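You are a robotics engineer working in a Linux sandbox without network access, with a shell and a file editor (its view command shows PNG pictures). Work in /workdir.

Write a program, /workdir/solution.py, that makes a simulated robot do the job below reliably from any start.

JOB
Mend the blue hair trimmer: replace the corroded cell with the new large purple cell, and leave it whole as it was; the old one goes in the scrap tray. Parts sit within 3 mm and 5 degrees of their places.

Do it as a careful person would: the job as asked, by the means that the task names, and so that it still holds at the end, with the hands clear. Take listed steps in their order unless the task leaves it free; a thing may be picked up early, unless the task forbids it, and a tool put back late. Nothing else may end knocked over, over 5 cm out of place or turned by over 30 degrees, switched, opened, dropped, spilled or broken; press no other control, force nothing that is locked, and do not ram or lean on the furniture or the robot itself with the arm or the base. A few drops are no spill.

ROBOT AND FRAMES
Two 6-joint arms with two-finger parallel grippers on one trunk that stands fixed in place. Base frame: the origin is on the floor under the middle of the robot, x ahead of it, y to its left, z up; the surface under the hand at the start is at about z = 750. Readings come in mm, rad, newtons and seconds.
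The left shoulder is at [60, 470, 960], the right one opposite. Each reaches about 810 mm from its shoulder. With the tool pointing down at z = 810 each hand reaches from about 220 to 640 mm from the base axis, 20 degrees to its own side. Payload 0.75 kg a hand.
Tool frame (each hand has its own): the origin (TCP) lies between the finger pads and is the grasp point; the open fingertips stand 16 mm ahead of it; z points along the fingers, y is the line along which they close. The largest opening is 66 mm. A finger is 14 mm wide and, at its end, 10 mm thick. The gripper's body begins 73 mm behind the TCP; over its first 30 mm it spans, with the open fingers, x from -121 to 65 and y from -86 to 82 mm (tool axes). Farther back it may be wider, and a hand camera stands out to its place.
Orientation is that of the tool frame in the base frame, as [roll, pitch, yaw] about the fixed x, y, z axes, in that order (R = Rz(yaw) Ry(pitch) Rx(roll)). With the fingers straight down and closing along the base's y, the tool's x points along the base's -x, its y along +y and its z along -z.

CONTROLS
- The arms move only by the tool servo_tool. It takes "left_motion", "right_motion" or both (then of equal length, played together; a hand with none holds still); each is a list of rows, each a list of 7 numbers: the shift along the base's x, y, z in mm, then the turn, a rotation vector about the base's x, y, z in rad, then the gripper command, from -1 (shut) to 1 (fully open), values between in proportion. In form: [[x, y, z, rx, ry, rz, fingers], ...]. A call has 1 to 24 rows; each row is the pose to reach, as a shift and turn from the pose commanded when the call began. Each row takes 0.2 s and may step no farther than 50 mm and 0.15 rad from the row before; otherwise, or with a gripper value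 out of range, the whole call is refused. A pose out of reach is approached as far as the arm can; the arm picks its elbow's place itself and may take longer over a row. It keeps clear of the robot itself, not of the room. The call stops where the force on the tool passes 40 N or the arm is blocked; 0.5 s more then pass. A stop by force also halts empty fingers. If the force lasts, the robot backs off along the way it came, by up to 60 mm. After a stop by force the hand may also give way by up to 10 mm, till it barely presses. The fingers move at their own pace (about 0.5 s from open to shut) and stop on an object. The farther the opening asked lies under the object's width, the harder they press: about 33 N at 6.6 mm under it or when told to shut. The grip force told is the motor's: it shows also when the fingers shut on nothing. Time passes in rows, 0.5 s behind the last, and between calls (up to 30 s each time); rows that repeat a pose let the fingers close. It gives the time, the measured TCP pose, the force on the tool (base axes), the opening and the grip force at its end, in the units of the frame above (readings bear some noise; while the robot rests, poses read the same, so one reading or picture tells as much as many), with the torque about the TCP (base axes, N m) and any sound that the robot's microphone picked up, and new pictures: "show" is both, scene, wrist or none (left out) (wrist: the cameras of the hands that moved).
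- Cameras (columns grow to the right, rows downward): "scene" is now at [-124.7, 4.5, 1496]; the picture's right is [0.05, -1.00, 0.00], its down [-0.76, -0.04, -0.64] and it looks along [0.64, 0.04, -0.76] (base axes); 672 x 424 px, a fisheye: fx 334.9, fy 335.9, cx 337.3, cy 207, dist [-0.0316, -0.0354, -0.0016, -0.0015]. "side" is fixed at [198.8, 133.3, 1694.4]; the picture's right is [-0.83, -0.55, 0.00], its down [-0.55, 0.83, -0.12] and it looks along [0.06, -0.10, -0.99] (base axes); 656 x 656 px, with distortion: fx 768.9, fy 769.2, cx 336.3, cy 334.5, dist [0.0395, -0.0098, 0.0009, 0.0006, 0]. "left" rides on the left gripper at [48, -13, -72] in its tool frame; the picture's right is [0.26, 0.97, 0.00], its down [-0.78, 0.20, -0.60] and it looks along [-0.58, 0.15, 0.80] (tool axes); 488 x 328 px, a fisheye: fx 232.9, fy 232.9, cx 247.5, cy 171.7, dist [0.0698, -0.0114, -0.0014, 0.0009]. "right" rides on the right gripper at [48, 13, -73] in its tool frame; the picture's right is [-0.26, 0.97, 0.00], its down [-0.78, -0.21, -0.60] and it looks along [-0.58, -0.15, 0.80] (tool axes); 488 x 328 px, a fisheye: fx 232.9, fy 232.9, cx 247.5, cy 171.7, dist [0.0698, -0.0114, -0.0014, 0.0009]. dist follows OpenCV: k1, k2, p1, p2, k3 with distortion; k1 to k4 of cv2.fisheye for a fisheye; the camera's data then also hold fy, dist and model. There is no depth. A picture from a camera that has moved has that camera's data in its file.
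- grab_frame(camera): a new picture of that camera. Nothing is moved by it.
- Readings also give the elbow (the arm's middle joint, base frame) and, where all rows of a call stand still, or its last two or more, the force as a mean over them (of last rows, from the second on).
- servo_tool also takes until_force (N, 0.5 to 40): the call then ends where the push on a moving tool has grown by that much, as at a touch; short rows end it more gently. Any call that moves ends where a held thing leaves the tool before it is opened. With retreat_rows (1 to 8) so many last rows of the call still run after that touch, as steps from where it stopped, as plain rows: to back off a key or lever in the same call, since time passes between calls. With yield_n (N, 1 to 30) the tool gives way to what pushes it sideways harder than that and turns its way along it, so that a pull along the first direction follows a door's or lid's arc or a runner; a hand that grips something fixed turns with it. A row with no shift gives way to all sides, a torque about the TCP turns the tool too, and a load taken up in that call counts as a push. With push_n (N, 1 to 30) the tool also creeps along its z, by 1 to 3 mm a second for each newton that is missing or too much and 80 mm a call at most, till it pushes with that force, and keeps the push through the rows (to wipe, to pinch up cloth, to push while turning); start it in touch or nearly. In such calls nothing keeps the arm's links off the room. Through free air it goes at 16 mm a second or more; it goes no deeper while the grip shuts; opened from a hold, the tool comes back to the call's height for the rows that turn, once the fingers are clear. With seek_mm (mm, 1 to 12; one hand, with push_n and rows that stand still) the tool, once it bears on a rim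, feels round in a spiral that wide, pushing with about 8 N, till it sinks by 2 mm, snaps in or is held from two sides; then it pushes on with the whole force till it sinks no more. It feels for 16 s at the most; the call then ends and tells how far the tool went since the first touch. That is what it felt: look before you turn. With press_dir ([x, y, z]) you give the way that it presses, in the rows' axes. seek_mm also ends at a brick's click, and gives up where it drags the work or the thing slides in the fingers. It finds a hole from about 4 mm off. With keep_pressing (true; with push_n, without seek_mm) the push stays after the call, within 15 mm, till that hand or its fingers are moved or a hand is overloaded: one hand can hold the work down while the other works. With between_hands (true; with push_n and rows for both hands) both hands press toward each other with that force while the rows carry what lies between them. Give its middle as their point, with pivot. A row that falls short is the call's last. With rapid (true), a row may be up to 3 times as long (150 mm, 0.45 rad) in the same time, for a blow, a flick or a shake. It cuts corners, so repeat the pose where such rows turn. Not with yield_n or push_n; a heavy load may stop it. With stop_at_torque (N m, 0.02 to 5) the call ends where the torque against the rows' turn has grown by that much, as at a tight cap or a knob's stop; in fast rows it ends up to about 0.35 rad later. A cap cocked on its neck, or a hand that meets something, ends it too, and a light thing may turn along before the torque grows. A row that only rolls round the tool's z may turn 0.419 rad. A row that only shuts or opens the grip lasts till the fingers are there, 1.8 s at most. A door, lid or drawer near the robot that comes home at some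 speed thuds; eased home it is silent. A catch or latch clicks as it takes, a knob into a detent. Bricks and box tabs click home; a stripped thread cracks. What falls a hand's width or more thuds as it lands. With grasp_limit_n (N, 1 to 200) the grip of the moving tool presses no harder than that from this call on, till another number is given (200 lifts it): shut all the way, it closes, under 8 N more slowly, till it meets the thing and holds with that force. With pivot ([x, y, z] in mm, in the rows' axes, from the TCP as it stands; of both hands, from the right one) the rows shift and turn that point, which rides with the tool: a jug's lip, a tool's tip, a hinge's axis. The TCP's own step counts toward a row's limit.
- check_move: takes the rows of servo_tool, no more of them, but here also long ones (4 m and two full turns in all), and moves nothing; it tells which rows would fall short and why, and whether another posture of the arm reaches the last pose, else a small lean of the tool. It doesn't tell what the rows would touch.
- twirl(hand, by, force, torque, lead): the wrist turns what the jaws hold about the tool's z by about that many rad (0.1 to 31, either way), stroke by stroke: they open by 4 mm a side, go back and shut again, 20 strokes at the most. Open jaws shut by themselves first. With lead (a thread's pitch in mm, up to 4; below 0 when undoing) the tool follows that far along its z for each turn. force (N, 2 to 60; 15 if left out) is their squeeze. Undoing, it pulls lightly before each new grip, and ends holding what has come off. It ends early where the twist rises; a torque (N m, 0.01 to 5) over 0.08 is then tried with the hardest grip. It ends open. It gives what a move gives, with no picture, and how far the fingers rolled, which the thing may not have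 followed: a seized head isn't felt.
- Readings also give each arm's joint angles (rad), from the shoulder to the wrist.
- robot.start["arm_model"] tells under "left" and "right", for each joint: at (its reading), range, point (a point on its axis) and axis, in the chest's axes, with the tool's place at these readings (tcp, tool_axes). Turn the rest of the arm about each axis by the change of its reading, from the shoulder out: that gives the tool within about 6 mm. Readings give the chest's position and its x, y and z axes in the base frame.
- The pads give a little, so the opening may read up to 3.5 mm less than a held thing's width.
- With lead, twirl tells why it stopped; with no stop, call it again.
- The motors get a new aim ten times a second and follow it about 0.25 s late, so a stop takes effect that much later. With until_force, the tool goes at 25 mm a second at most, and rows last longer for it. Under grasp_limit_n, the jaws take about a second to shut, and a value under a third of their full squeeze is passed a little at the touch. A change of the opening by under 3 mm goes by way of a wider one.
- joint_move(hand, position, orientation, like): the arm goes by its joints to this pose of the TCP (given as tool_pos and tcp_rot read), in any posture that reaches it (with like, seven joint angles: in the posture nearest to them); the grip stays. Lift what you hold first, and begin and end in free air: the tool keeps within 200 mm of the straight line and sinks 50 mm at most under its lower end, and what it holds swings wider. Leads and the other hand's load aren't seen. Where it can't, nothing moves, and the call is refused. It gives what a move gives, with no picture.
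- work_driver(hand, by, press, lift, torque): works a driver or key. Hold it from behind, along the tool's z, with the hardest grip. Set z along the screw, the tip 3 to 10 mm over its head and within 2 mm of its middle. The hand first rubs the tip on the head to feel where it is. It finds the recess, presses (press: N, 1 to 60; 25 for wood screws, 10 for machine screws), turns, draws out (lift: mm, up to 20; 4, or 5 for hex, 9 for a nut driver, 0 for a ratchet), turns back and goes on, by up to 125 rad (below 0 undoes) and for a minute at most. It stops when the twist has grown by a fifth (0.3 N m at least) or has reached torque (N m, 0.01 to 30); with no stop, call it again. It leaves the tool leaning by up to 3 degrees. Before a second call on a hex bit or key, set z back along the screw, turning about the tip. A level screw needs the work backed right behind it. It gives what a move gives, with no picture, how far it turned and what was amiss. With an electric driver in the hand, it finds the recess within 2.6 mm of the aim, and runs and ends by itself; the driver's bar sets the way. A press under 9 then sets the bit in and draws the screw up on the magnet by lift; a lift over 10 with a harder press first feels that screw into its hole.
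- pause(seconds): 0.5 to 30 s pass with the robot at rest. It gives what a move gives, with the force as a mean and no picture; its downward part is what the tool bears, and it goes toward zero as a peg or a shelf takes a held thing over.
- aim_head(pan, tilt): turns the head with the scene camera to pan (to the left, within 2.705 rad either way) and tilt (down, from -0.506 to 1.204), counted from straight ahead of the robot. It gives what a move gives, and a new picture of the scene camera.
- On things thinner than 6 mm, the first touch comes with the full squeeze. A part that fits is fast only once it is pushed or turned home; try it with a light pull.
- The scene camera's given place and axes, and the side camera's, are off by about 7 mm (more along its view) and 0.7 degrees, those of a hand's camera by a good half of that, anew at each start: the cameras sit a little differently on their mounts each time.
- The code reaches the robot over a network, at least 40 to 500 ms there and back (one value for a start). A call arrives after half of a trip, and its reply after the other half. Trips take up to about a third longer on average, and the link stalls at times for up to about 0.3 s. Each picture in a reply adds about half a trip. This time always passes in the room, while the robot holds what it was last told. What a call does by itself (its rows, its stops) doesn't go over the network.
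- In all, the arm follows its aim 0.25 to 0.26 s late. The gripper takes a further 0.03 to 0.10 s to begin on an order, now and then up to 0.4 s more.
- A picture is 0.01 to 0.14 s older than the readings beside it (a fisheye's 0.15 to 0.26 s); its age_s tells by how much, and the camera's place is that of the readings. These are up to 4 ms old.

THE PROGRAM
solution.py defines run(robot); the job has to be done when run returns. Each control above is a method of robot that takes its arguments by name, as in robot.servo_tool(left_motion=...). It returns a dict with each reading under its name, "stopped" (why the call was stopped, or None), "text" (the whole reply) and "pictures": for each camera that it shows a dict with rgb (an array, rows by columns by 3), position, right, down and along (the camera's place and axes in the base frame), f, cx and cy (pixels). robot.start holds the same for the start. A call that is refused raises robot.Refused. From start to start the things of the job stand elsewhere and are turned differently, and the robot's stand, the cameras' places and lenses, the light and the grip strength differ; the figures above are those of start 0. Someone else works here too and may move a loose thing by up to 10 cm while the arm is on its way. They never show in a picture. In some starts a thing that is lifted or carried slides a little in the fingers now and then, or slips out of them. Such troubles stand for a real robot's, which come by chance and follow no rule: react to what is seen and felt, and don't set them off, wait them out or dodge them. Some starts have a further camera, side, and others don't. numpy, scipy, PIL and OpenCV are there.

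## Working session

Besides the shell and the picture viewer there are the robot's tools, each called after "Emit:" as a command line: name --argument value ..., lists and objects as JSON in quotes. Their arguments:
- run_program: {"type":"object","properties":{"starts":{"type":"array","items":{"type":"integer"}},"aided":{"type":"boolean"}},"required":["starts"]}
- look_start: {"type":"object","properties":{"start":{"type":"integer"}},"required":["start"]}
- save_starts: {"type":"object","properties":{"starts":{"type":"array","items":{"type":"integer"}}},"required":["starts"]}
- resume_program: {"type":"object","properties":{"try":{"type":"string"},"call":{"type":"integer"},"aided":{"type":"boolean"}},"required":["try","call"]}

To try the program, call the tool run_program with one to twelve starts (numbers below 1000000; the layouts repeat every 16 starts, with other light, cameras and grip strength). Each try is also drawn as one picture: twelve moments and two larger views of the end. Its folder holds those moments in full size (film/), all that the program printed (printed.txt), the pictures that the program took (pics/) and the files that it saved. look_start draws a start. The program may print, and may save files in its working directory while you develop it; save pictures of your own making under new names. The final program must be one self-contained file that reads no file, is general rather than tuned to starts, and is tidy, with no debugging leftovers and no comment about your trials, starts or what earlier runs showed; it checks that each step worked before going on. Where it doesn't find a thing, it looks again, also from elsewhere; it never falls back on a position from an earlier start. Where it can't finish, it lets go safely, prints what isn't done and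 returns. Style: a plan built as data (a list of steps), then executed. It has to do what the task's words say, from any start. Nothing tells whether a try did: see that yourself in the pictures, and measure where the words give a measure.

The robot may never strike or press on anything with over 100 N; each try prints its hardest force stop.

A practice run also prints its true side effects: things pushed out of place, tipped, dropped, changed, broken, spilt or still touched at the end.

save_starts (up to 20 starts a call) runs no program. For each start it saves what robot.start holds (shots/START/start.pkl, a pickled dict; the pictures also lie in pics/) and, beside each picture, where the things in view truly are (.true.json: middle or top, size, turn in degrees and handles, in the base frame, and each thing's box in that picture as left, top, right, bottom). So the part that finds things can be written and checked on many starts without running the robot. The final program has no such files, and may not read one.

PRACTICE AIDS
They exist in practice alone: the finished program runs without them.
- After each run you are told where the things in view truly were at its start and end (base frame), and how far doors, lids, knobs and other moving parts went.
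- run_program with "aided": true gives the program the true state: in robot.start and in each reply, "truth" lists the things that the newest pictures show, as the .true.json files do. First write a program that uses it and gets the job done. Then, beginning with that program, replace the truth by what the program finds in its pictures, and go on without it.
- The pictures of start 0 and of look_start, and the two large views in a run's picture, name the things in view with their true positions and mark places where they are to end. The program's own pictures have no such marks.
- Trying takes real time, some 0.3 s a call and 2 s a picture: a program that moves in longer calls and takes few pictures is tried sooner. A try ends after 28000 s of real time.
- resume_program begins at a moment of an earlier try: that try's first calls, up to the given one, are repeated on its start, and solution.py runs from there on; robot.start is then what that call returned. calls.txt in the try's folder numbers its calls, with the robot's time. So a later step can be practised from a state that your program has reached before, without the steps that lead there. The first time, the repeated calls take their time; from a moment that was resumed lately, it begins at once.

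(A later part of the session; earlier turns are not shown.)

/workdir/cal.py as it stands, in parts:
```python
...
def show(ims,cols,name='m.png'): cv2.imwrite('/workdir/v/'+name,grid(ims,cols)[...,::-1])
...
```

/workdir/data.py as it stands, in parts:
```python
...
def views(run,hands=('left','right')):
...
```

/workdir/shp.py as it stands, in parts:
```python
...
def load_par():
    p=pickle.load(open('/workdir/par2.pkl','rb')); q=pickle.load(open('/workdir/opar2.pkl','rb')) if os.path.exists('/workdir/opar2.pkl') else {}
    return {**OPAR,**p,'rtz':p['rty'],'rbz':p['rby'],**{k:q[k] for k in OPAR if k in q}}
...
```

```bash
cd /workdir && cat dev.py shp.py solution.py
```

```text
import glob,pickle,sys,os,traceback,time
for _f in sorted(glob.glob('/workdir/src/*.py')): exec(compile(open(_f).read(),_f,'exec'),globals())
np.set_printoptions(precision=1,suppress=True,linewidth=170)
class Proxy:
    def __init__(s,r): s._r=r; s.start=r.start; s.Refused=r.Refused; s.log=[]; s.last=r.start
    def __getattr__(s,n):
        def f(**k):
            r=getattr(s._r,n)(**k); s.log.append((n,k,r))
            if 't' in r: s.last=r
            return r
        return f
    def truth(s,name):
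        for r in [l[2] for l in s.log[::-1]]+[s.start]:
            for t in r.get('truth') or []:
                if t['name']==name and 'centre' in t: return t
def truth_pose(px,name):
    t=px.truth(name); return flat_pose(*t['centre'][:2],np.radians(t['yaw']))
def tell(arm,tag='',target=None):
    r=arm.rig.reply; e=difference(target,arm.pose) if target is not None else difference(arm.command,arm.read_pose)
    extra=[x for x in r['text'].split('\n') if not x.startswith(('left_','right_','t:','chest','head')) and 'joints allow' not in x]
    print(f"[{len(arm.rig.robot.log)}] {tag} {arm.hand[0]} t={r['t']} p={arm.pose[:3,3]} e={e[:3]} {np.degrees(e[3:])} F={arm.force} T={np.round(norm(arm.reading('wrist_torque')),2)} w={arm.width}",*extra)
def harness(fn):
    def run(robot):
        px=Proxy(robot); old=sys.stdout; sys.stdout=open('out.txt','w',buffering=1); err=None
        try: fn(px)
        except Exception: err=traceback.format_exc(); print(err)
        sys.stdout=old
        pickle.dump((px.start,px.log),open('log.pkl','wb')); pickle.dump([n[:-1] for n in NOTES],open('notes.pkl','wb'))
        if err: print(err[-900:])
    return run
def overlay(v,feats,seen,hidden=None,s=2,im=None,gamma=0.6):
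    if hidden is None: hidden=np.zeros(v.rgb.shape[:2],np.uint8)
    if im is None: im=cv2.resize((255*(v.rgb/255)**gamma).astype(np.uint8),None,fx=s,fy=s,interpolation=cv2.INTER_CUBIC)
    P,N,T=edge_points(v,feats,seen,hidden)
    if len(P)==0: return im
    px=v.project(transform(seen,P)); o,w=match_edges(v,px,N,T,2.5)
    for p,oo,ww in zip(px,o,w):
        q=np.round(((p+.5)*s-.5)).astype(int); im[max(q[1],0):q[1]+2,max(q[0],0):q[0]+2]=(0,255,0) if ww>.2 and abs(oo)<1.2 else (255,0,0)
    return im
NOTES=[]
def _note(rig,arm,view,thing,res):
    seen,share,count=res[:3]
    n=len(rig.robot.log); f=view.pose@seen; d=difference(thing.pose,f) if thing.pose is not None else np.zeros(6)
    print(f'[{n}] see {arm.hand[0]} {thing.name} {share:.2f}/{count} at {f[:3,3]} {np.degrees(yaw_of(f)):.1f} d={d[:3]} {np.degrees(d[3:])} err={arm.offset} {np.degrees(rotation_vector(arm.turn))}')
    os.makedirs('ov',exist_ok=True); cv2.imwrite(f'ov/{n:03d}_{thing.name.replace(" ","")}.jpg',overlay(view,thing.features,seen,view.hidden)[...,::-1])
    NOTES.append((n,arm.hand,thing.name,seen,share,count,arm.mount,view.pose,view.hidden>0))
Rig.note=_note
from cal import *
from scipy.interpolate import CubicSpline
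CAMS=pickle.load(open('/workdir/cams.pkl','rb'))
def mount(v):
    c=CAMS[(int(str(v.run).split('start')[-1]),v.hand)]; m=inverse(v.tool)@v.pose
    return pose(m[:3,3]+c[:3],rotation(c[3:]*.001)@m[:3,:3])
def fmask(v):
    s=inverse(mount(v)); m=sum(f.mask(v,s) for f in finger_solids(v.width))
    return cv2.dilate((m>0).astype(np.uint8),np.ones((9,9)))
def plan(wf,x0,x1,r0,r1,inset):
    a=np.linspace(0,math.pi/2,7); pts=[]
    for x,r,s in((x0,r0,-1),(x1,r1,1)):
        if r>0:
            rr=max(r-inset,0.5); cx=x-s*(inset+rr); xs=cx+s*rr*np.cos(a); pts+=list(zip(xs,wf(xs)-inset-rr+rr*np.sin(a)))
        else: pts+=[(x,wf(x)-inset)]
    xs=np.linspace(x0+max(r0,inset)+2,x1-max(r1,inset)-2,14); pts+=list(zip(xs,wf(xs)-inset))
    pts=np.array(pts,float); return np.vstack([pts,pts*(1,-1)])
def block(wf,x0,x1,r0,r1,levels,hf=None):
    out=[]
    for z,i in levels:
        p=plan(wf,x0,x1,r0,r1,i); out.append(np.c_[p,np.full(len(p),z)*(hf(p[:,0]) if hf else 1)])
    return np.vstack(out)
def arc(z0,z1,ry,n=6):
    a=np.linspace(0,math.pi/2,n); return list(zip(z0+(z1-z0)*np.sin(a),ry*(1-np.cos(a))))
def patch(x,y,z,hx,hy,r):
    a=np.linspace(0,math.pi/2,6); P=[]
    for k,(sx,sy) in enumerate(((1,1),(-1,1),(-1,-1),(1,-1))):
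        P+=[(x+sx*(hx-r)+r*np.cos(b+k*math.pi/2),y+sy*(hy-r)+r*np.sin(b+k*math.pi/2),z) for b in a]
    return np.array(P+P[:1])[::-1]
PAR=dict(w0=22,w1=22.8,w2=23,w3=22,w4=20.5,w5=18.5,h0=28,h1=28,h2=28,rty=7,rtz=7,rby=7,rbz=7,rp=8,xt=93.5,xs=-59.5,xn=-88,wn0=20,wn1=21.7,hn0=27,hn1=27.5,rn=8,bx=2,bl=10,bw=6.7,br=6,bz=28.5,vx=-44,vp=4,vl=9,split=11)
def wfun(p): return CubicSpline([-59.5,-30,0,30,60,90],[p['w%d'%i] for i in range(6)])
def closed(p,arg=None):
    wf=wfun(p); hq=np.poly1d(np.polyfit([-59.5,15,90],[p['h0'],p['h1'],p['h2']],2)); hf=lambda x:hq(x)/28
    top=arc(28-p['rtz'],28,p['rty']); bot=arc(p['rbz'],0,p['rby'])
    body=np.vstack([block(wf,p['xs'],p['xt'],0,p['rp'],top,hf),block(wf,p['xs'],p['xt'],0,p['rp'],bot)])
    wn=lambda x:np.interp(x,[-88,-59.5],[p['wn0'],p['wn1']]); hn=lambda x:np.interp(x,[-88,-59.5],[p['hn0'],p['hn1']])/28
    nose=np.vstack([block(wn,p['xn'],p['xs'],p['rn'],0,top,hn),block(wn,p['xn'],p['xs'],p['rn'],0,bot)])
    B=Solid(body,LESS_RED); N=Solid(nose); 
    B.behind=[Solid(nose+(1.5,0,0))]; N.behind=[Solid(body+(-1.5,0,0))]
    a=np.linspace(-0.0,math.pi/2,6); w=wf(p['xs']); h=hq(p['xs'])
    half=np.c_[np.full(6,p['xs']),w-p['rty']+p['rty']*np.cos(a),h-p['rtz']+p['rtz']*np.sin(a)]; nn=np.c_[0*a,np.cos(a),np.sin(a)]
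    seam=Seam(np.vstack([half*(1,-1,1),half[::-1]]),np.vstack([nn*(1,-1,1),nn[::-1]]),LESS_RED)
    button=Seam(patch(p['bx'],0,p['bz'],p['bl'],p['bw'],p['br']),UP,MORE_RED)
    return [B,N,seam,button]
def search(v,F,g,hid,R=18,Y=(-6,-3,0,3,6),top=1):
    P,N,T=edge_points(v,F,g,hid)
    if len(P)<30: return None
    k=T.any(1); P,N,T=P[k][::2],N[k][::2],T[k][::2]; out=[]
    S=np.stack(np.meshgrid(np.arange(-R,R+.1,2),np.arange(-R,R+.1,2),[0]),-1).reshape(-1,3)
    for yaw in np.radians(Y):
        px=v.project(transform(g,(P@rotation(UP*yaw).T)[None]+S[:,None]))
        c=np.clip(((v.sample(v.tone,px+3*N)-v.sample(v.tone,px-3*N))*T).sum(2),-1,2).mean(1)
        out.append((c.max(),g@pose(S[c.argmax()],rotation(UP*yaw))))
    return max(out,key=lambda x:x[0])[1]
def cyl(x0,x1,r,z=0,n=32):
    a=np.linspace(0,2*math.pi,n,endpoint=False); return np.vstack([np.c_[np.full(n,x),r*np.cos(a),z+r*np.sin(a)] for x in(x0,x1)])
def ringseam(x,r,z,tint,sg=1):
    a=np.linspace(0,2*math.pi,33)[::sg]; n=np.c_[0*a,np.cos(a),np.sin(a)]; return Seam(n*r+(x,0,z),n,tint)
LESS_GREEN=(0.7,-1.5,0.8)
def cell(p,arg=None):
    W=Solid(cyl(p['c0'],p['cb'],p['cr'])); P=Solid(cyl(p['cb'],p['c1'],p['cr']),LESS_GREEN)
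    P.behind=[Solid(cyl(p['c0'],p['cb']+1,p['cr']))]; W.behind=[Solid(cyl(p['cb']-1,p['c1'],p['cr']))]
    return [P,W,ringseam(p['cb'],p['cr'],0,(0,-1,0),-1)]
OPAR=dict(rim=12,cx0=20,cx1=84,cxb=34,cz=13,crr=9,m0=-46.5,m1=-10.7,mw=13.8,mz=23.3,mr=9,dw=-0.2,dt=0,p0=-7.5,p1=12.5,pw=14,pz=9,r0=14.5,r1=18,rw=7.5,rz=20,ns=-59.5)
def box(x0,x1,w,z0,z1): return np.array([(x,y,z) for x in(x0,x1) for y in(-w,w) for z in(z0,z1)],float)
def motor(p):
    a=np.linspace(-math.pi/2,math.pi/2,9); yz=np.c_[p['mw']-p['mr']+p['mr']*np.cos(a),p['mz']-p['mr']+p['mr']*np.sin(a)]; yz=np.vstack([yz,yz*(-1,1)])
    return np.vstack([np.c_[np.full(len(yz),x),yz] for x in(p['m0'],p['m1'])])
def opened(p,arg=True):
    wf0=wfun(p); wf=lambda x:wf0(x)+p['dw']; top=arc(26-p['rtz'],26,p['rty']); bot=arc(p['rbz'],0,p['rby'])
    body=block(wf,p['xs'],p['xt']+p['dt'],0,p['rp'],bot+[(p['rim'],0)])
    wn=lambda x:np.interp(x,[-88,-59.5],[p['wn0'],p['wn1']])
    nose=block(wn,p['xn'],p['ns'],p['rn'],0,top+bot)
    M=Solid(motor(p),(1/3,)*3); B=Solid(body,DARKER); N=Solid(nose); C=Solid(cyl(p['cx0'],p['cx1'],p['crr'],p['cz']),(0.6,0,0.3))
    RP=Solid(box(p['r0'],p['r1'],p['rw'],8,p['rz']),(1.0,-0.5,-0.5)); inner=[C] if arg else []
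    PB=Seam(patch((p['p0']+p['p1'])/2,0,p['pz'],(p['p1']-p['p0'])/2,p['pw'],0.5),UP,(-0.5,0,1.0),[M,RP]+inner)
    B.behind=[Solid(nose+(1.5,0,0)),M]+inner; N.behind=[Solid(body+(-1.5,0,0)),M]; M.behind=[N]; RP.behind=[M]+inner
    xs=p['ns']; seam=Solid(nose,(1/3,)*3); seam.behind=[M]; seam.within=Solid(body*(1,0.85,1))
    return [B,N,M,RP,PB]+([C,ringseam(p['cxb'],p['crr'],p['cz'],(0.5,-1.5,0.5),-1)] if arg else [])
def closed2(p,arg=None):
    p={**p,'rtz':p['rty'],'rbz':p['rby']}
    F=closed(p); wf=wfun(p); xs=np.linspace(-58,84,15)
    for s in(1,-1):
        F.append(Seam(np.c_[xs,s*wf(xs),xs*0+p['split']][::s],(0,s,0),(-0.3,0,1.0)))
    return F
def noted(run,name):
    vs={v.call:v for v in views(run)}; out=[]
    for n,hand,nm,seen,share,count,mnt,vp in pickle.load(open(f'/workdir/runs/{run}/notes.pkl','rb')):
        if nm!=name: continue
        n=max(k for k in vs if k<=n); v=vs[n]; hid=sum(f.mask(v,inverse(mnt)) for f in finger_solids(v.width)); hid=cv2.dilate((hid>0).astype(np.uint8),np.ones((7,7)))
        out.append(dict(v=v,guess=seen,seen=seen,spread=[15,15,10,.05,.05,.08],hidden=hid,sh=share,n=count,mount=mnt,vp=vp))
    return out
def load_par():
    p=pickle.load(open('/workdir/par2.pkl','rb')); q=pickle.load(open('/workdir/opar2.pkl','rb')) if os.path.exists('/workdir/opar2.pkl') else {}
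    return {**OPAR,**p,'rtz':p['rty'],'rbz':p['rby'],**{k:q[k] for k in OPAR if k in q}}
def coverf(p,arg=None):
    wf=wfun(p); body=block(wf,p['xs'],p['xt'],0,p['rp'],arc(p['h1']-p['rty'],p['h1'],p['rty'])+[(p['split'],0)])
    return [Solid(body,LESS_RED),Seam(patch(p['bx'],0,p['bz'],p['bl'],p['bw'],p['br']),UP,MORE_RED)]
import sys; sys.path.insert(0,'/workdir')
from shp import *
par=load_par(); par.update(m0=-47,m1=-11.4,mw=13.1,mz=23,cz=13,cx=52.5)
def survey(a,T,poses):
    for hd,ln,p in poses:
        P=T.pose@tool_pose(p,hd,ln)
        if a.margin(P)>0.03: a.swing(P); a.locate(T)
@harness
def run(px):
    rig=Rig(px); L,R=rig.left,rig.right
    T=Thing(rig.belief,'trimmer',closed2(par)); T.put(truth_pose(px,'large trimmer shell'),5)
    C=Thing(rig.belief,'cover',coverf(par))
    park={'left':tool_pose((280,380,950),-0.4),'right':tool_pose((280,-380,950),0.4)}
    for a in (L,R): a.jump(park[a.hand])
    GN=tool_pose((-78,0,22),math.pi,0.5); GC=tool_pose((-22,0,30.5),0,0.5)
    L.swing(shifted(T.pose@GN,UP*90)); L.locate(T); L.line(shifted(T.pose@GN,UP*30)); L.locate(T)
    L.line(T.pose@GN); L.locate(T); L.settle(T.pose@GN); tell(L,'settled',T.pose@GN); L.grip(0); tell(L,'grip',T.pose@GN); T.put(T.pose,2)
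    R.swing(shifted(T.pose@pose((40,0,0))@GC,UP*80)); R.locate(T); R.line(shifted(T.pose@GC,UP*25)); R.locate(T)
    R.line(T.pose@GC); tell(R,'down',T.pose@GC); R.locate(T); R.settle(T.pose@GC); tell(R,'settled',T.pose@GC); R.grip(0); tell(R,'grip',T.pose@GC)
    L.push(-UP*10); tell(L,'press',T.pose@GN)
    z0=R.pose[2,3]
    for i in range(10):
        R.push(UP*(4 if i==0 else 2)); tell(R,'pull',T.pose@GC)
        if 'pop' in rig.reply['text']: break
    R.line(shifted(T.pose@pose((10,0,0))@GC,UP*40)); L.push(UP*10)
    held=R.measure_held(C,inverse(GC)); print(difference(inverse(GC),held))
    goal=flat_pose(270,-330,np.radians(-70),750-9.7)
    R.swing(shifted(goal@inverse(held),UP*50)); held=R.measure_held(C,held); print(difference(inverse(GC),held))
    R.line(shifted(goal@inverse(held),UP*8))
    for dz in (5,2,-1,-4): R.line(shifted(goal@inverse(held),UP*dz)); tell(R,'lower %d'%dz,goal@inverse(held))
    R.grip(66); C.put(goal,4); R.line(shifted(R.pose,UP*40)); R.locate(C)
    survey(R,C,[(0,0.3,(20,0,110)),(1.57,-0.6,(10,-40,70)),(-1.57,-0.6,(10,40,70)),(1.57,0,(10,0,100)),(3.14,0,(10,0,100))])
    L.grip(66); L.line(shifted(L.pose,UP*80)); T.name='open'; T.features=opened(par); T.put(T.pose,4)
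    PS=[(0,0.4,(20,0,100)),(3.14,0.4,(0,0,100)),(3.14,0.0,(20,0,80)),(0,0,(40,0,80)),(1.57,0,(20,0,90)),(1.57,-0.4,(20,-30,80)),(1.57,-0.7,(30,-50,70)),(-1.57,0,(20,0,90)),(-1.57,-0.5,(20,40,80)),(0.7,-0.3,(0,-20,80)),(2.4,-0.3,(40,-20,80))]
    survey(L,T,PS); L.swing(park['left']); R.swing(shifted(R.pose,UP*40)); survey(R,T,PS)
```

```bash
cd /workdir && cat cal.py data.py mont.py; python3 -c "
from shp import *
p=load_par(); print({k:round(float(v),2) for k,v in p.items()})"; cat shots/13/pics/*scene*.true.json | head -c 3000; ls shots/13 shots/13/pics runs/015_start13
```

```text
from data import *
from scipy.spatial import cKDTree
def show(ims,cols,name='m.png'): cv2.imwrite('/workdir/v/'+name,grid(ims,cols)[...,::-1])
def calibrate(build,par,free,items,iters=6,reach=3,parsd=3.0,verbose=True):
    """items: dicts v, seen, guess, spread, hidden, arg.  build(par,arg)->features"""
    par=dict(par); par0=dict(par)
    for it in range(iters):
        H=np.diag([1/parsd**2]*len(free)); g=np.array([(par0[k]-par[k])/parsd**2 for k in free]); tot=[]; cache={}
        def B(k,arg):
            key=(k,arg)
            if key not in cache: cache[key]=build({**par,**({k:par[k]+0.15} if k else {})},arg)
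            return cache[key]
        for I in items:
            v=I['v']; F=B(None,I.get('arg')); seen=I['seen']; Js=[];Jp=[];R=[];W=[]
            for fi,f in enumerate(F):
                P,N,T=edge_points(v,[f],seen,I['hidden'])
                if len(P)<2: continue
                px=v.project(transform(seen,P)); o,w=match_edges(v,px,N,T,reach)
                sl=np.stack([((v.project(transform(seen,P+0.1*a))-px)*N).sum(1) for a in np.eye(3)],1)/0.1
                Jp.append(np.hstack([sl,np.cross(P,sl)])); R.append(o); W.append(w/(1+(o/(0.3*reach))**2)**2)
                def dist(f2):
                    c=v.project(transform(seen,f2.curve(seen)[0])); t=unit(np.gradient(c,axis=0))@np.array([[0,1],[-1,0]]); j=cKDTree(c).query(px)[1]
                    return ((c[j]-px)*t[j]).sum(1)
                d0=dist(f); J=np.zeros((len(P),len(free)))
                for ki,k in enumerate(free):
                    f2=B(k,I.get('arg'))[fi]
                    if f2.points.shape!=f.points.shape or not np.allclose(f2.points,f.points): J[:,ki]=np.clip((dist(f2)-d0)/0.15,-8,8)
                Js.append(J)
            if not R: I['S']=None; continue
            Js=np.vstack(Js);Jp=np.vstack(Jp);R=np.concatenate(R);W=np.concatenate(W)
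            K=np.diag(1/np.array(I['spread'],float)**2); A=Jp.T*W@Jp+K; Bm=Jp.T*W@Js; b=Jp.T*W@R+K@difference(np.eye(4),inverse(seen)@I['guess'])
            Ai=np.linalg.inv(A); H+=Js.T*W@Js-Bm.T@Ai@Bm; g+=Js.T*W@R-Bm.T@Ai@b; I['S']=(Ai,Bm,b); tot.append((np.sum(W*R*R),W.sum(),len(W)))
        d=np.linalg.solve(H,g); sd=np.sqrt(np.diag(np.linalg.inv(H)))
        for k,x in zip(free,d): par[k]+=x
        for I in items:
            if I['S']: Ai,Bm,b=I['S']; I['seen']=I['seen']@moved(np.eye(4),Ai@(b-Bm@d))
        t=np.sum(tot,0)
        if verbose and it in(0,iters-1): print(it,'rms %.3f  wsum %.3f'%(np.sqrt(t[0]/t[1]),t[1]/t[2]),'step',np.abs(d).max().round(2))
    if verbose: print(' '.join(f'{k}={par[k]:.2f}({s:.2f})' for k,s in zip(free,sd)))
    return par
def startviews(i,hands=('left','right')):
    st=pickle.load(open(f'/workdir/shots/{i}/start.pkl','rb')); out=[]
    for c in hands:
        if c not in st['pictures']: continue
        v=View(st['pictures'][c]); v.hand=c; v.run=i; v.call=0; v.start=st
        if c in('left','right'):
            v.tool=pose(st[c+'_tool_pos'],Rotation.from_euler('xyz',st[c+'_tcp_rot']).as_matrix()); v.width=st[c+'_width']
        out.append(v)
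    return out
from dev import *
def views(run,hands=('left','right')):
    st,log=pickle.load(open(f'/workdir/runs/{run}/log.pkl','rb')); out=[]; last=st; tr={}
    for i,(f,k,r) in enumerate([('start',{},st)]+log):
        if 't' in r: last=r
        for t in r.get('truth') or []:
            if 'centre' in t: tr[t['name']]=t
        for c,p in (r.get('pictures') or {}).items():
            if c in hands:
                v=View(p); v.hand=c; v.call=i; v.run=run; v.truth=dict(tr); v.start=st; v.pic=p
                if c in('left','right'):
                    v.tool=pose(last[c+'_tool_pos'],Rotation.from_euler('xyz',last[c+'_tcp_rot']).as_matrix()); v.width=last[c+'_width']; v.reply=last
                out.append(v)
    return out
def tpose(v,name='large trimmer shell',z=750):
    t=v.truth[name]; return flat_pose(*t['centre'][:2],np.radians(t['yaw']),z)
def ortho(v,C_O,z,xr=(-110,110),yr=(-35,35),s=6):
    X,Y=np.meshgrid(np.arange(xr[0],xr[1],1/s),np.arange(yr[1],yr[0],-1/s))
    return v.sample(v.rgb,v.project(transform(C_O,np.stack([X,Y,X*0+z],-1))))
def save(name,im,gamma=0.7): cv2.imwrite('/workdir/v/'+name,(255*(np.clip(im,0,255)/255)**gamma).astype(np.uint8)[...,::-1])
def grid(ims,cols):
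    ims=list(ims)
    while len(ims)%cols: ims.append(ims[0]*0)
    return np.vstack([np.hstack(ims[i:i+cols]) for i in range(0,len(ims),cols)])
import sys,cv2,numpy as np,glob,os
def mont(fs,out,cols=3,scale=1.0):
    ims=[]
    for f in fs:
        im=cv2.imread(f); im=cv2.resize(im,None,fx=scale,fy=scale,interpolation=cv2.INTER_CUBIC if scale>1 else cv2.INTER_AREA)
        cv2.putText(im,'/'.join(f.split('/')[-3::2]),(5,16),0,0.5,(0,255,0),1); ims.append(im)
    H=max(i.shape[0] for i in ims); W=max(i.shape[1] for i in ims)
    ims=[cv2.copyMakeBorder(i,0,H-i.shape[0],0,W-i.shape[1],0) for i in ims]
    while len(ims)%cols: ims.append(ims[0]*0)
    cv2.imwrite(out,np.vstack([np.hstack(ims[i:i+cols]) for i in range(0,len(ims),cols)]))
if __name__=='__main__': mont(sys.argv[3:],'v/m.png',int(sys.argv[1]),float(sys.argv[2]))
{'rim': 11.41, 'cx0': 20.36, 'cx1': 84.52, 'cxb': 34.05, 'cz': 12.38, 'crr': 9.44, 'm0': -46.23, 'm1': -10.53, 'mw': 14.36, 'mz': 22.41, 'mr': 10.22, 'dw': -0.03, 'dt': -0.07, 'p0': -7.86, 'p1': 12.72, 'pw': 14.49, 'pz': 8.76, 'r0': 14.97, 'r1': 18.1, 'rw': 7.58, 'rz': 18.0, 'ns': -59.5, 'w0': 21.2, 'w1': 22.57, 'w2': 22.36, 'w3': 22.25, 'w4': 21.1, 'w5': 19.2, 'h0': 27.0, 'h1': 27.0, 'h2': 27.0, 'rty': 4.0, 'rtz': 4.0, 'rby': 5.0, 'rbz': 5.0, 'rp': 7.92, 'xt': 93.5, 'xs': -59.5, 'xn': -90.48, 'wn0': 19.29, 'wn1': 21.74, 'hn0': 26.0, 'hn1': 26.0, 'rn': 8.22, 'bx': 2.59, 'bl': 10.17, 'bw': 6.64, 'br': 6.29, 'bz': 29.23, 'vx': -44.0, 'vp': 4.0, 'vl': 9.0, 'split': 11.69}
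{"time_s": 0.0, "things": [{"name": "large trimmer shell", "centre": [388.0, -22.0, 764.0], "size": [188.0, 46.0, 28.0], "yaw": -84.0, "tilt": 0, "foot_top_z": [750.0, 778.0], "box": [259, 252, 328, 274]}, {"name": "large purple cell", "centre": [314.0, -13.0, 759.0], "size": [65.0, 18.0, 18.0], "yaw": -111.0, "tilt": 0, "foot_top_z": [750.0, 768.0], "box": [282, 277, 308, 288]}, {"name": "blue trimmer cover", "centre": [390.0, -40.0, 769.0], "size": [153.0, 46.0, 19.0], "yaw": -84.0, "tilt": 0, "foot_top_z": [760.0, 779.0], "box": [270, 239, 328, 269]}, {"name": "scrap tray", "top": [380.0, -235.0, 754.0], "size": [106.0, 82.0], "yaw": -90.0}, {"name": "scrap tray", "centre": [380.0, -235.0, 762.0], "size": [116.0, 92.0, 24.0], "yaw": -90.0, "tilt": 0, "foot_top_z": [750.0, 774.0], "box": [348, 225, 398, 263]}, {"name": "new parts tray", "centre": [375.0, 170.0, 756.0], "size": [70.0, 96.0, 12.0], "yaw": -90.0, "tilt": 0, "foot_top_z": [750.0, 762.0], "box": [211, 256, 239, 293]}, {"name": "flux brush", "centre": [568.0, -303.0, 754.0], "size": [136.0, 12.0, 8.0], "yaw": -92.0, "tilt": 0, "foot_top_z": [750.0, 758.0], "box": [354, 189, 395, 200]}, {"name": "battery cell", "centre": [605.0, -130.0, 759.0], "size": [44.0, 14.0, 14.0], "yaw": -180.0, "tilt": 15, "foot_top_z": [750.0, 767.0]}, {"name": "battery cell", "centre": [605.0, -88.0, 759.0], "size": [44.0, 14.0, 14.0], "yaw": -180.0, "tilt": 15, "foot_top_z": [750.0, 767.0]}, {"name": "spare cell tray", "centre": [605.0, -90.0, 754.0], "size": [116.0, 68.0, 9.0], "yaw": 90.0, "tilt": 0, "foot_top_z": [750.0, 759.0], "box": [285, 186, 325, 209]}, {"name": "brass wool pot", "centre": [634.0, -218.0, 766.0], "size": [54.0, 53.0, 26.0], "yaw": 90.0, "tilt": 0, "foot_top_z": [753.0, 779.0], "box": [334, 174, 352, 191]},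 {"name": "battery cell", "centre": [605.0, -46.0, 759.0], "size": [44.0, 14.0, 14.0], "yaw": -180.0, "tilt": 15, "foot_top_z": [750.0, 767.0]}, {"name": "flux tin lid", "centre": [634.0, -298.0, 768.0], "size": [51.0, 51.0, 7.0], "yaw": 90.0, "tilt": 0, "foot_top_z": [765.0, 772.0], "box": [360, 171, 370, 183]}, {"name": "flux tin", "centre": [634.0, -298.0, 761.0], "size": [48.0, 48.0, 17.0], "yaw": 90.0, "tilt": 0, "foot_top_z": [753.0, 770.0]}, {"name": "charger button", "centre": [658.0, 70.0, 775.0], "handles": [[658.0, 70.0, 776.0]], "moves": "slides", "axis": [0.0, 0.0, -1.0], "now": -0.0, "shut_open": [0.0, 1.0]}, {"name": "cell charger plug", "centre": [625.0, 277.0, 806.0], "size": [36.0, 40.0, 43.0], "yaw": 0.0, "tilt": 90, "foot_top_z": [786.0, 826.0], "box": [184, 194, 195, 211]}]}runs/015_start13:
calls.txt
film
film.png
log.pkl
notes.pkl
out.txt
ov
pics
printed.txt
solution.py

shots/13:
pics
start.pkl

shots/13/pics:
000_left.json
000_left.png
000_left.true.json
000_right.json
000_right.png
000_right.true.json
000_scene.json
000_scene.png
000_scene.true.json
000_side.json
000_side.png
000_side.true.json
```

View /workdir/start0/pics/000_scene.png

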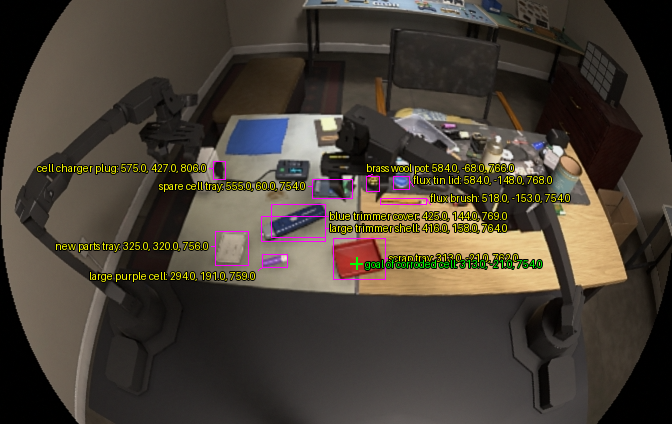

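```bash
cd /workdir && cat runs/015_start13/out.txt | cut -c1-230 | head -40; cat runs/015_start13/printed.txt | tail -30 | cut -c1-300; python3 -c "
import pickle
st,log=pickle.load(open('runs/015_start13/log.pkl','rb'))
print(log[30][2]['text']); print([ (k) for k in log[30][2]])
for n,k,r in log[::-1]:
    if r.get('truth'):
        for t in r['truth']: print(t)
        break
"
```

```text
[4] see l trimmer 0.88/104 at [392.3 -23.1 752.8] -84.5 d=[ 4.3 -1.1  2.8] [-2.7 -0.4 -0.5] err=[0. 0. 0.] [0. 0. 0.]
[6] see l trimmer 0.83/110 at [390.8 -19.8 750. ] -83.8 d=[2.1 1.6 0. ] [ 0.5 -0.3  0.3] err=[-3.2 -2.7  0.6] [2.2 0.5 0.4]
[8] see l trimmer 0.80/111 at [388.1 -21.3 749.8] -83.6 d=[-1.  -0.  -0.2] [0.4 0.4 0.4] err=[-5.2 -3.9  0.4] [ 2.3 -0.7  0.3]
[12] settled l t=20.7 p=[381.3  56.  772.9] e=[ 0.5 -0.2  0.9] [-0.2  0.   0.1] F=[-2.9  2.1  1.3] T=0.09 w=65.8
[13] grip l t=22.4 p=[381.4  56.  772.7] e=[ 0.6 -0.2  0.7] [-0.1  0.1 -0.2] F=[-2.1  2.   1.6] T=0.17 w=41.6
[15] see r trimmer 0.95/160 at [383.5 -23.4 752.7] -86.7 d=[-5.5 -2.1  2.7] [-0.4  3.5 -2.7] err=[0. 0. 0.] [0. 0. 0.]
[17] see r trimmer 0.95/203 at [389.4 -21.5 750.9] -84.5 d=[ 0.5 -0.1  0.9] [ 1.3  0.3 -0.4] err=[ 0.5  1.7 -2.4] [ 0.3 -2.9  2.6]
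[18] down r t=32.4 p=[384.9   3.2 776.6] e=[-1.8  2.7 -3.9] [-0.1 -0.2 -0.1] F=[0.  0.8 1.8] T=0.13 w=66.0
[19] see r trimmer 0.93/213 at [389.  -21.3 750.2] -84.2 d=[0.1 0.2 0.2] [ 0.2  0.5 -0.1] err=[-0.3  2.7 -3.7] [-0.6 -3.2  2.9]
[23] settled r t=38.2 p=[386.7   0.1 780.9] e=[ 0.  -0.4  0.4] [-0.2 -0.3 -0.3] F=[ 2.8  2.1 -2.4] T=0.16 w=66.0
[24] grip r t=40.3 p=[386.7  -0.3 781.1] e=[ 0.  -0.8  0.6] [-0.2 -0.3 -0.3] F=[ 3.2  3.1 -0.4] T=0.27 w=45.1
[25] press l t=42.1 p=[381.7  55.5 772.2] e=[ 0.8 -0.6  0.2] [ 0.9 -0.9 -1.5] F=[-0.4 -2.3 15.7] T=0.41 w=41.4 heard: pop
[26] pull r t=43.9 p=[387.8   0.8 785.2] e=[1.1 0.3 4.7] [ 0.8  0.7 -1.1] F=[ 1.7 -0.2 -3.9] T=0.14 w=45.1
[27] pull r t=45.7 p=[389.7   1.  788. ] e=[3.  0.5 7.5] [ 1.2  0.8 -1.3] F=[ 1.6 -1.2 -4.6] T=0.2 w=45.1
[28] pull r t=47.6 p=[388.9  11.  801. ] e=[ 2.2 10.5 20.5] [ 3.4  1.1 -2.2] F=[ 2.1  2.3 -2.8] T=0.15 w=45.1
[29] pull r t=49.5 p=[389.2  13.5 804. ] e=[ 2.5 13.  23.5] [ 4.   1.4 -2.4] F=[ 1.2  1.2 -2.9] T=0.11 w=45.1
[30] pull r t=51.3 p=[390.2  17.  811.5] e=[ 3.5 16.5 31. ] [ 5.1  1.4 -3. ] F=[ 2.6  1.9 -2.7] T=0.11 w=45.1
[31] pull r t=53.1 p=[391.1  19.4 814.9] e=[ 4.4 18.9 34.4] [ 6.   1.9 -3.7] F=[ 0.1 -0.4 -2.8] T=0.08 w=45.1
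[32] pull r t=54.9 p=[391.7  22.3 821.5] e=[ 5.  21.8 41. ] [ 7.1  2.2 -4.2] F=[ 1.8  1.5 -3.8] T=0.2 w=45.1
[33] pull r t=56.8 p=[391.5  22.6 821.9] e=[ 4.8 22.1 41.4] [ 7.6  2.9 -4.8] F=[ 2.4  0.3 -7.6] T=0.4 w=45.1
[34] pull r t=58.6 p=[391.7  22.9 823. ] e=[ 5.  22.4 42.5] [ 8.   3.5 -5.6] F=[-1.2 -3.8 -8.7] T=0.28 w=45.1
[35] pull r t=60.4 p=[392.   23.6 824.2] e=[ 5.3 23.1 43.7] [ 8.2  4.  -6.1] F=[ 1.  -2.2 -9.8] T=0.41 w=45.1
[38] see r cover 0.96/157 at [389.7 -33.5 792.6] -83.9 d=[0. 0. 0.] [0. 0. 0.] err=[-0.6  2.6 -3.9] [-0.7 -3.5  3. ]
[-0.9 -0.1 -2.6  0.  -0.1  0. ]
[40] see r cover 0.79/130 at [ 272.7 -328.2  794. ] -70.2 d=[0. 0. 0.] [0. 0. 0.] err=[-0.6  2.6 -3.9] [-0.7 -3.5  3. ]
[-0.2  0.  -2.5  0.  -0.1  0. ]
[42] lower 5 r t=72.3 p=[ 265.4 -311.1  775.4] e=[ 2.6 -0.6  4.8] [-0.  -0.3 -0.2] F=[0.6 0.  1.2] T=0.15 w=45.1
[43] lower 2 r t=73.5 p=[ 264.5 -311.2  773.9] e=[ 1.7 -0.7  3.3] [-0.  -0.3 -0.2] F=[ 0.  -0.7  2.1] T=0.18 w=45.1
[44] lower -1 r t=74.8 p=[ 264.2 -311.1  770.6] e=[ 1.4 -0.6 -0. ] [ 0.1 -0.3 -0.2] F=[ 0.7 -0.5  0.8] T=0.14 w=45.1
[45] lower -4 r t=76.0 p=[ 264.5 -310.7  770. ] e=[ 1.7 -0.2 -0.6] [ 0.5 -0.7  0.2] F=[-1.8 -3.9 16.5] T=0.28 w=45.1
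[48] see r cover 0.10/16 at [ 262.7 -332.3  739.6] -77.2 d=[-7.3 -2.3 -0.7] [ 0.  -0.1 -7.2] err=[-0.6  2.6 -3.9] [-0.7 -3.5  3. ]
[50] see r cover 0.18/25 at [ 252.  -340.4  742.1] -81.3 d=[-18.  -10.4   1.8] [ -0.1  -0.2 -11.3] err=[-0.6  2.6 -3.9] [-0.7 -3.5  3. ]
[52] see r cover 0.15/25 at [ 245.5 -321.7  739.4] -80.3 d=[-24.5   8.3  -0.9] [ -0.3  -0.  -10.3] err=[-0.6  2.6 -3.9] [-0.7 -3.5  3. ]
[54] see r cover 0.13/17 at [ 249.4 -318.2  740.7] -80.3 d=[-20.6  11.8   0.4] [ -0.1   0.1 -10.3] err=[-0.6  2.6 -3.9] [-0.7 -3.5  3. ]
[58] see l open 0.70/173 at [391.4 -25.1 751.8] -84.3 d=[ 2.5 -3.7  1.8] [ 0.4 -0.2 -0.2] err=[-4.3 -3.8  0.2] [2.1 0.  0.1]
[60] see l open 0.80/193 at [383.5 -21.3 746.1] -85.4 d=[-6.3  1.7 -3.9] [ 1.1  3.5 -1.2] err=[-5.7 -1.5 -1.5] [2.  0.1 0.2]
[62] see l open 0.71/132 at [389.8 -20.2 749. ] -84.1 d=[-0.3  2.8 -1. ] [ 1.2 -0.1  0. ] err=[-3.4 -2.1  1.8] [ 0.9 -3.1  1.5]
[64] see l open 0.71/185 at [391.3 -27.5 754.9] -83.4 d=[ 1.2 -4.4  4.9] [-0.9  0.4  0.9] err=[-3.1 -3.6  3.3] [-0.1 -3.2  1.4]
[69] see r open 0.75/184 at [394.6 -24.4 751.8] -82.9 d=[ 4.5 -1.4  1.8] [ 3.8 -3.   1.4] err=[-0.6  2.6 -3.9] [-0.7 -3.5  3. ]
[72] see r open 0.88/207 at [391.4 -23.9 749.2] -85.3 d=[ 1.3 -0.6 -0.8] [-5.   0.9 -1. ] err=[-1.   9.9 -4.3] [-4.3 -0.7  1.7]
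t: 53.1
left_tool_pos: [386.4, 60.4, 772.0]
left_tcp_rot: [-3.124, -0.522, -1.512]
left_force: [-2.4, 0.6, 17.2]
left_mean force: [-1.81, 0.81, 17.69]
left_wrist_torque: [-0.33, -0.1, 0.1]
left_width: 41.4
left_grasp_force: 33.1
left_joint angles: [0.775, 0.67, 0.0, 1.691, 0.761, 0.487, 1.778]
left_elbow: [226.7, 308.1, 1158.3]
right_tool_pos: [391.7, 16.8, 818.8]
right_tcp_rot: [-3.035, -0.617, 1.498]
right_force: [1.3, 0.9, -2.0]
right_mean force: [0.11, -0.43, -2.83]
right_wrist_torque: [-0.08, 0.0, -0.01]
right_width: 45.1
right_grasp_force: 32.9
right_joint angles: [0.822, 0.757, 0.0, 1.36, 0.731, 0.724, 1.944]
right_elbow: [232.0, -286.2, 1136.8]
right joints allow a turn about the tool's z of: [1.047, -4.887]
chest position: [-0.3, -0.2, 960.0]
chest axes: [[1.0, 0.0, 0.0003], [0.0, 1.0, 0.0001], [-0.0003, -0.0001, 1.0]]
head pan, tilt: [-0.236, 0.829]
['stopped', 'text', 't', 'left_tool_pos', 'left_tcp_rot', 'left_force', 'left_mean force', 'left_wrist_torque', 'left_width', 'left_grasp_force', 'left_joint angles', 'left_elbow', 'right_tool_pos', 'right_tcp_rot', 'right_force', 'right_mean force', 'right_wrist_torque', 'right_width', 'right_grasp_force', 'right_joint angles', 'right_elbow', "right joints allow a turn about the tool's z of", 'chest position', 'chest axes', 'head pan, tilt', 'truth', 'pictures']
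{'name': 'large trimmer shell', 'centre': [392.0, -24.0, 764.0], 'size': [188.0, 46.0, 28.0], 'yaw': -83.0, 'tilt': 0, 'foot_top_z': [750.0, 778.0]}
{'name': 'large trimmer motor', 'centre': [388.0, 8.0, 763.0], 'size': [44.0, 27.0, 20.0], 'yaw': -83.0, 'tilt': 0, 'foot_top_z': [753.0, 773.0]}
{'name': 'switch board', 'centre': [392.0, -27.0, 764.0], 'size': [20.0, 28.0, 13.0], 'yaw': -83.0, 'tilt': 0, 'foot_top_z': [758.0, 771.0]}
{'name': 'large purple cell', 'centre': [314.0, -13.0, 759.0], 'size': [65.0, 18.0, 18.0], 'yaw': -111.0, 'tilt': 0, 'foot_top_z': [750.0, 768.0]}
{'name': 'blue trimmer cover', 'centre': [332.0, 128.0, 10.0], 'size': [153.0, 46.0, 19.0], 'yaw': 145.0, 'tilt': 180, 'foot_top_z': [0.0, 19.0]}
{'name': 'corroded cell', 'centre': [398.0, -76.0, 763.0], 'size': [65.0, 18.0, 18.0], 'yaw': -83.0, 'tilt': 0, 'foot_top_z': [754.0, 772.0]}
{'name': 'scrap tray', 'top': [380.0, -235.0, 754.0], 'size': [106.0, 82.0], 'yaw': -90.0}
{'name': 'scrap tray', 'centre': [380.0, -235.0, 762.0], 'size': [116.0, 92.0, 24.0], 'yaw': -90.0, 'tilt': 0, 'foot_top_z': [750.0, 774.0]}
{'name': 'battery cell', 'centre': [605.0, -46.0, 759.0], 'size': [44.0, 14.0, 14.0], 'yaw': -180.0, 'tilt': 15, 'foot_top_z': [750.0, 767.0]}
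{'name': 'battery cell', 'centre': [605.0, -88.0, 759.0], 'size': [44.0, 14.0, 14.0], 'yaw': -180.0, 'tilt': 15, 'foot_top_z': [750.0, 767.0]}
{'name': 'spare cell tray', 'centre': [605.0, -90.0, 754.0], 'size': [116.0, 68.0, 9.0], 'yaw': 90.0, 'tilt': 0, 'foot_top_z': [750.0, 759.0]}
{'name': 'new parts tray', 'centre': [375.0, 170.0, 756.0], 'size': [70.0, 96.0, 12.0], 'yaw': -90.0, 'tilt': 0, 'foot_top_z': [750.0, 762.0]}
{'name': 'battery cell', 'centre': [605.0, -130.0, 759.0], 'size': [44.0, 14.0, 14.0], 'yaw': -180.0, 'tilt': 15, 'foot_top_z': [750.0, 767.0]}
{'name': 'brass wool pot', 'centre': [634.0, -218.0, 766.0], 'size': [54.0, 53.0, 26.0], 'yaw': 90.0, 'tilt': 0, 'foot_top_z': [753.0, 779.0]}
{'name': 'flux brush', 'centre': [568.0, -303.0, 754.0], 'size': [136.0, 12.0, 8.0], 'yaw': -92.0, 'tilt': 0, 'foot_top_z': [750.0, 758.0]}
{'name': 'charger button', 'centre': [658.0, 70.0, 775.0], 'handles': [[658.0, 70.0, 776.0]], 'moves': 'slides', 'axis': [0.0, 0.0, -1.0], 'now': -0.0, 'shut_open': [0.0, 1.0]}
```

```bash
cd /workdir && ls runs/015_start13/pics | tr '\n' ' '; python3 - <<'E'
from shp import *
vs=views('015_start13')
print([(v.call,v.hand) for v in vs])
ims=[]
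for v in vs:
    if v.call in (62,64,72,75,78,81):
        ims.append(cv2.resize((255*(v.rgb/255)**0.55).astype(np.uint8),None,fx=1.6,fy=1.6,interpolation=cv2.INTER_CUBIC))
show(ims[:4],2)
E
```

```text
000_left.json 000_left.png 000_right.json 000_right.png 000_scene.json 000_scene.png 000_side.json 000_side.png 005_left.json 005_left.png 007_left.json 007_left.png 009_left.json 009_left.png 019_right.json 019_right.png 021_right.json 021_right.png 023_right.json 023_right.png 048_right.json 048_right.png 051_right.json 051_right.png 060_right.json 060_right.png 063_right.json 063_right.png 066_right.json 066_right.png 068_right.json 068_right.png 074_left.json 074_left.png 077_left.json 077_left.png 079_left.json 079_left.png 082_left.json 082_left.png 089_right.json 089_right.png 093_right.json 093_right.png 097_right.json 097_right.png 100_right.json 100_right.png 102_right.json 102_right.png 104_right.json 104_right.png 108_right.json 108_right.png 112_right.json 112_right.png 115_right.json 115_right.png [(0, 'right'), (0, 'left'), (4, 'left'), (6, 'left'), (8, 'left'), (15, 'right'), (17, 'right'), (19, 'right'), (38, 'right'), (40, 'right'), (48, 'right'), (50, 'right'), (52, 'right'), (54, 'right'), (58, 'left'), (60, 'left'), (62, 'left'), (64, 'left'), (69, 'right'), (72, 'right'), (75, 'right'), (77, 'right'), (79, 'right'), (81, 'right'), (84, 'right'), (87, 'right'), (89, 'right')]
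```

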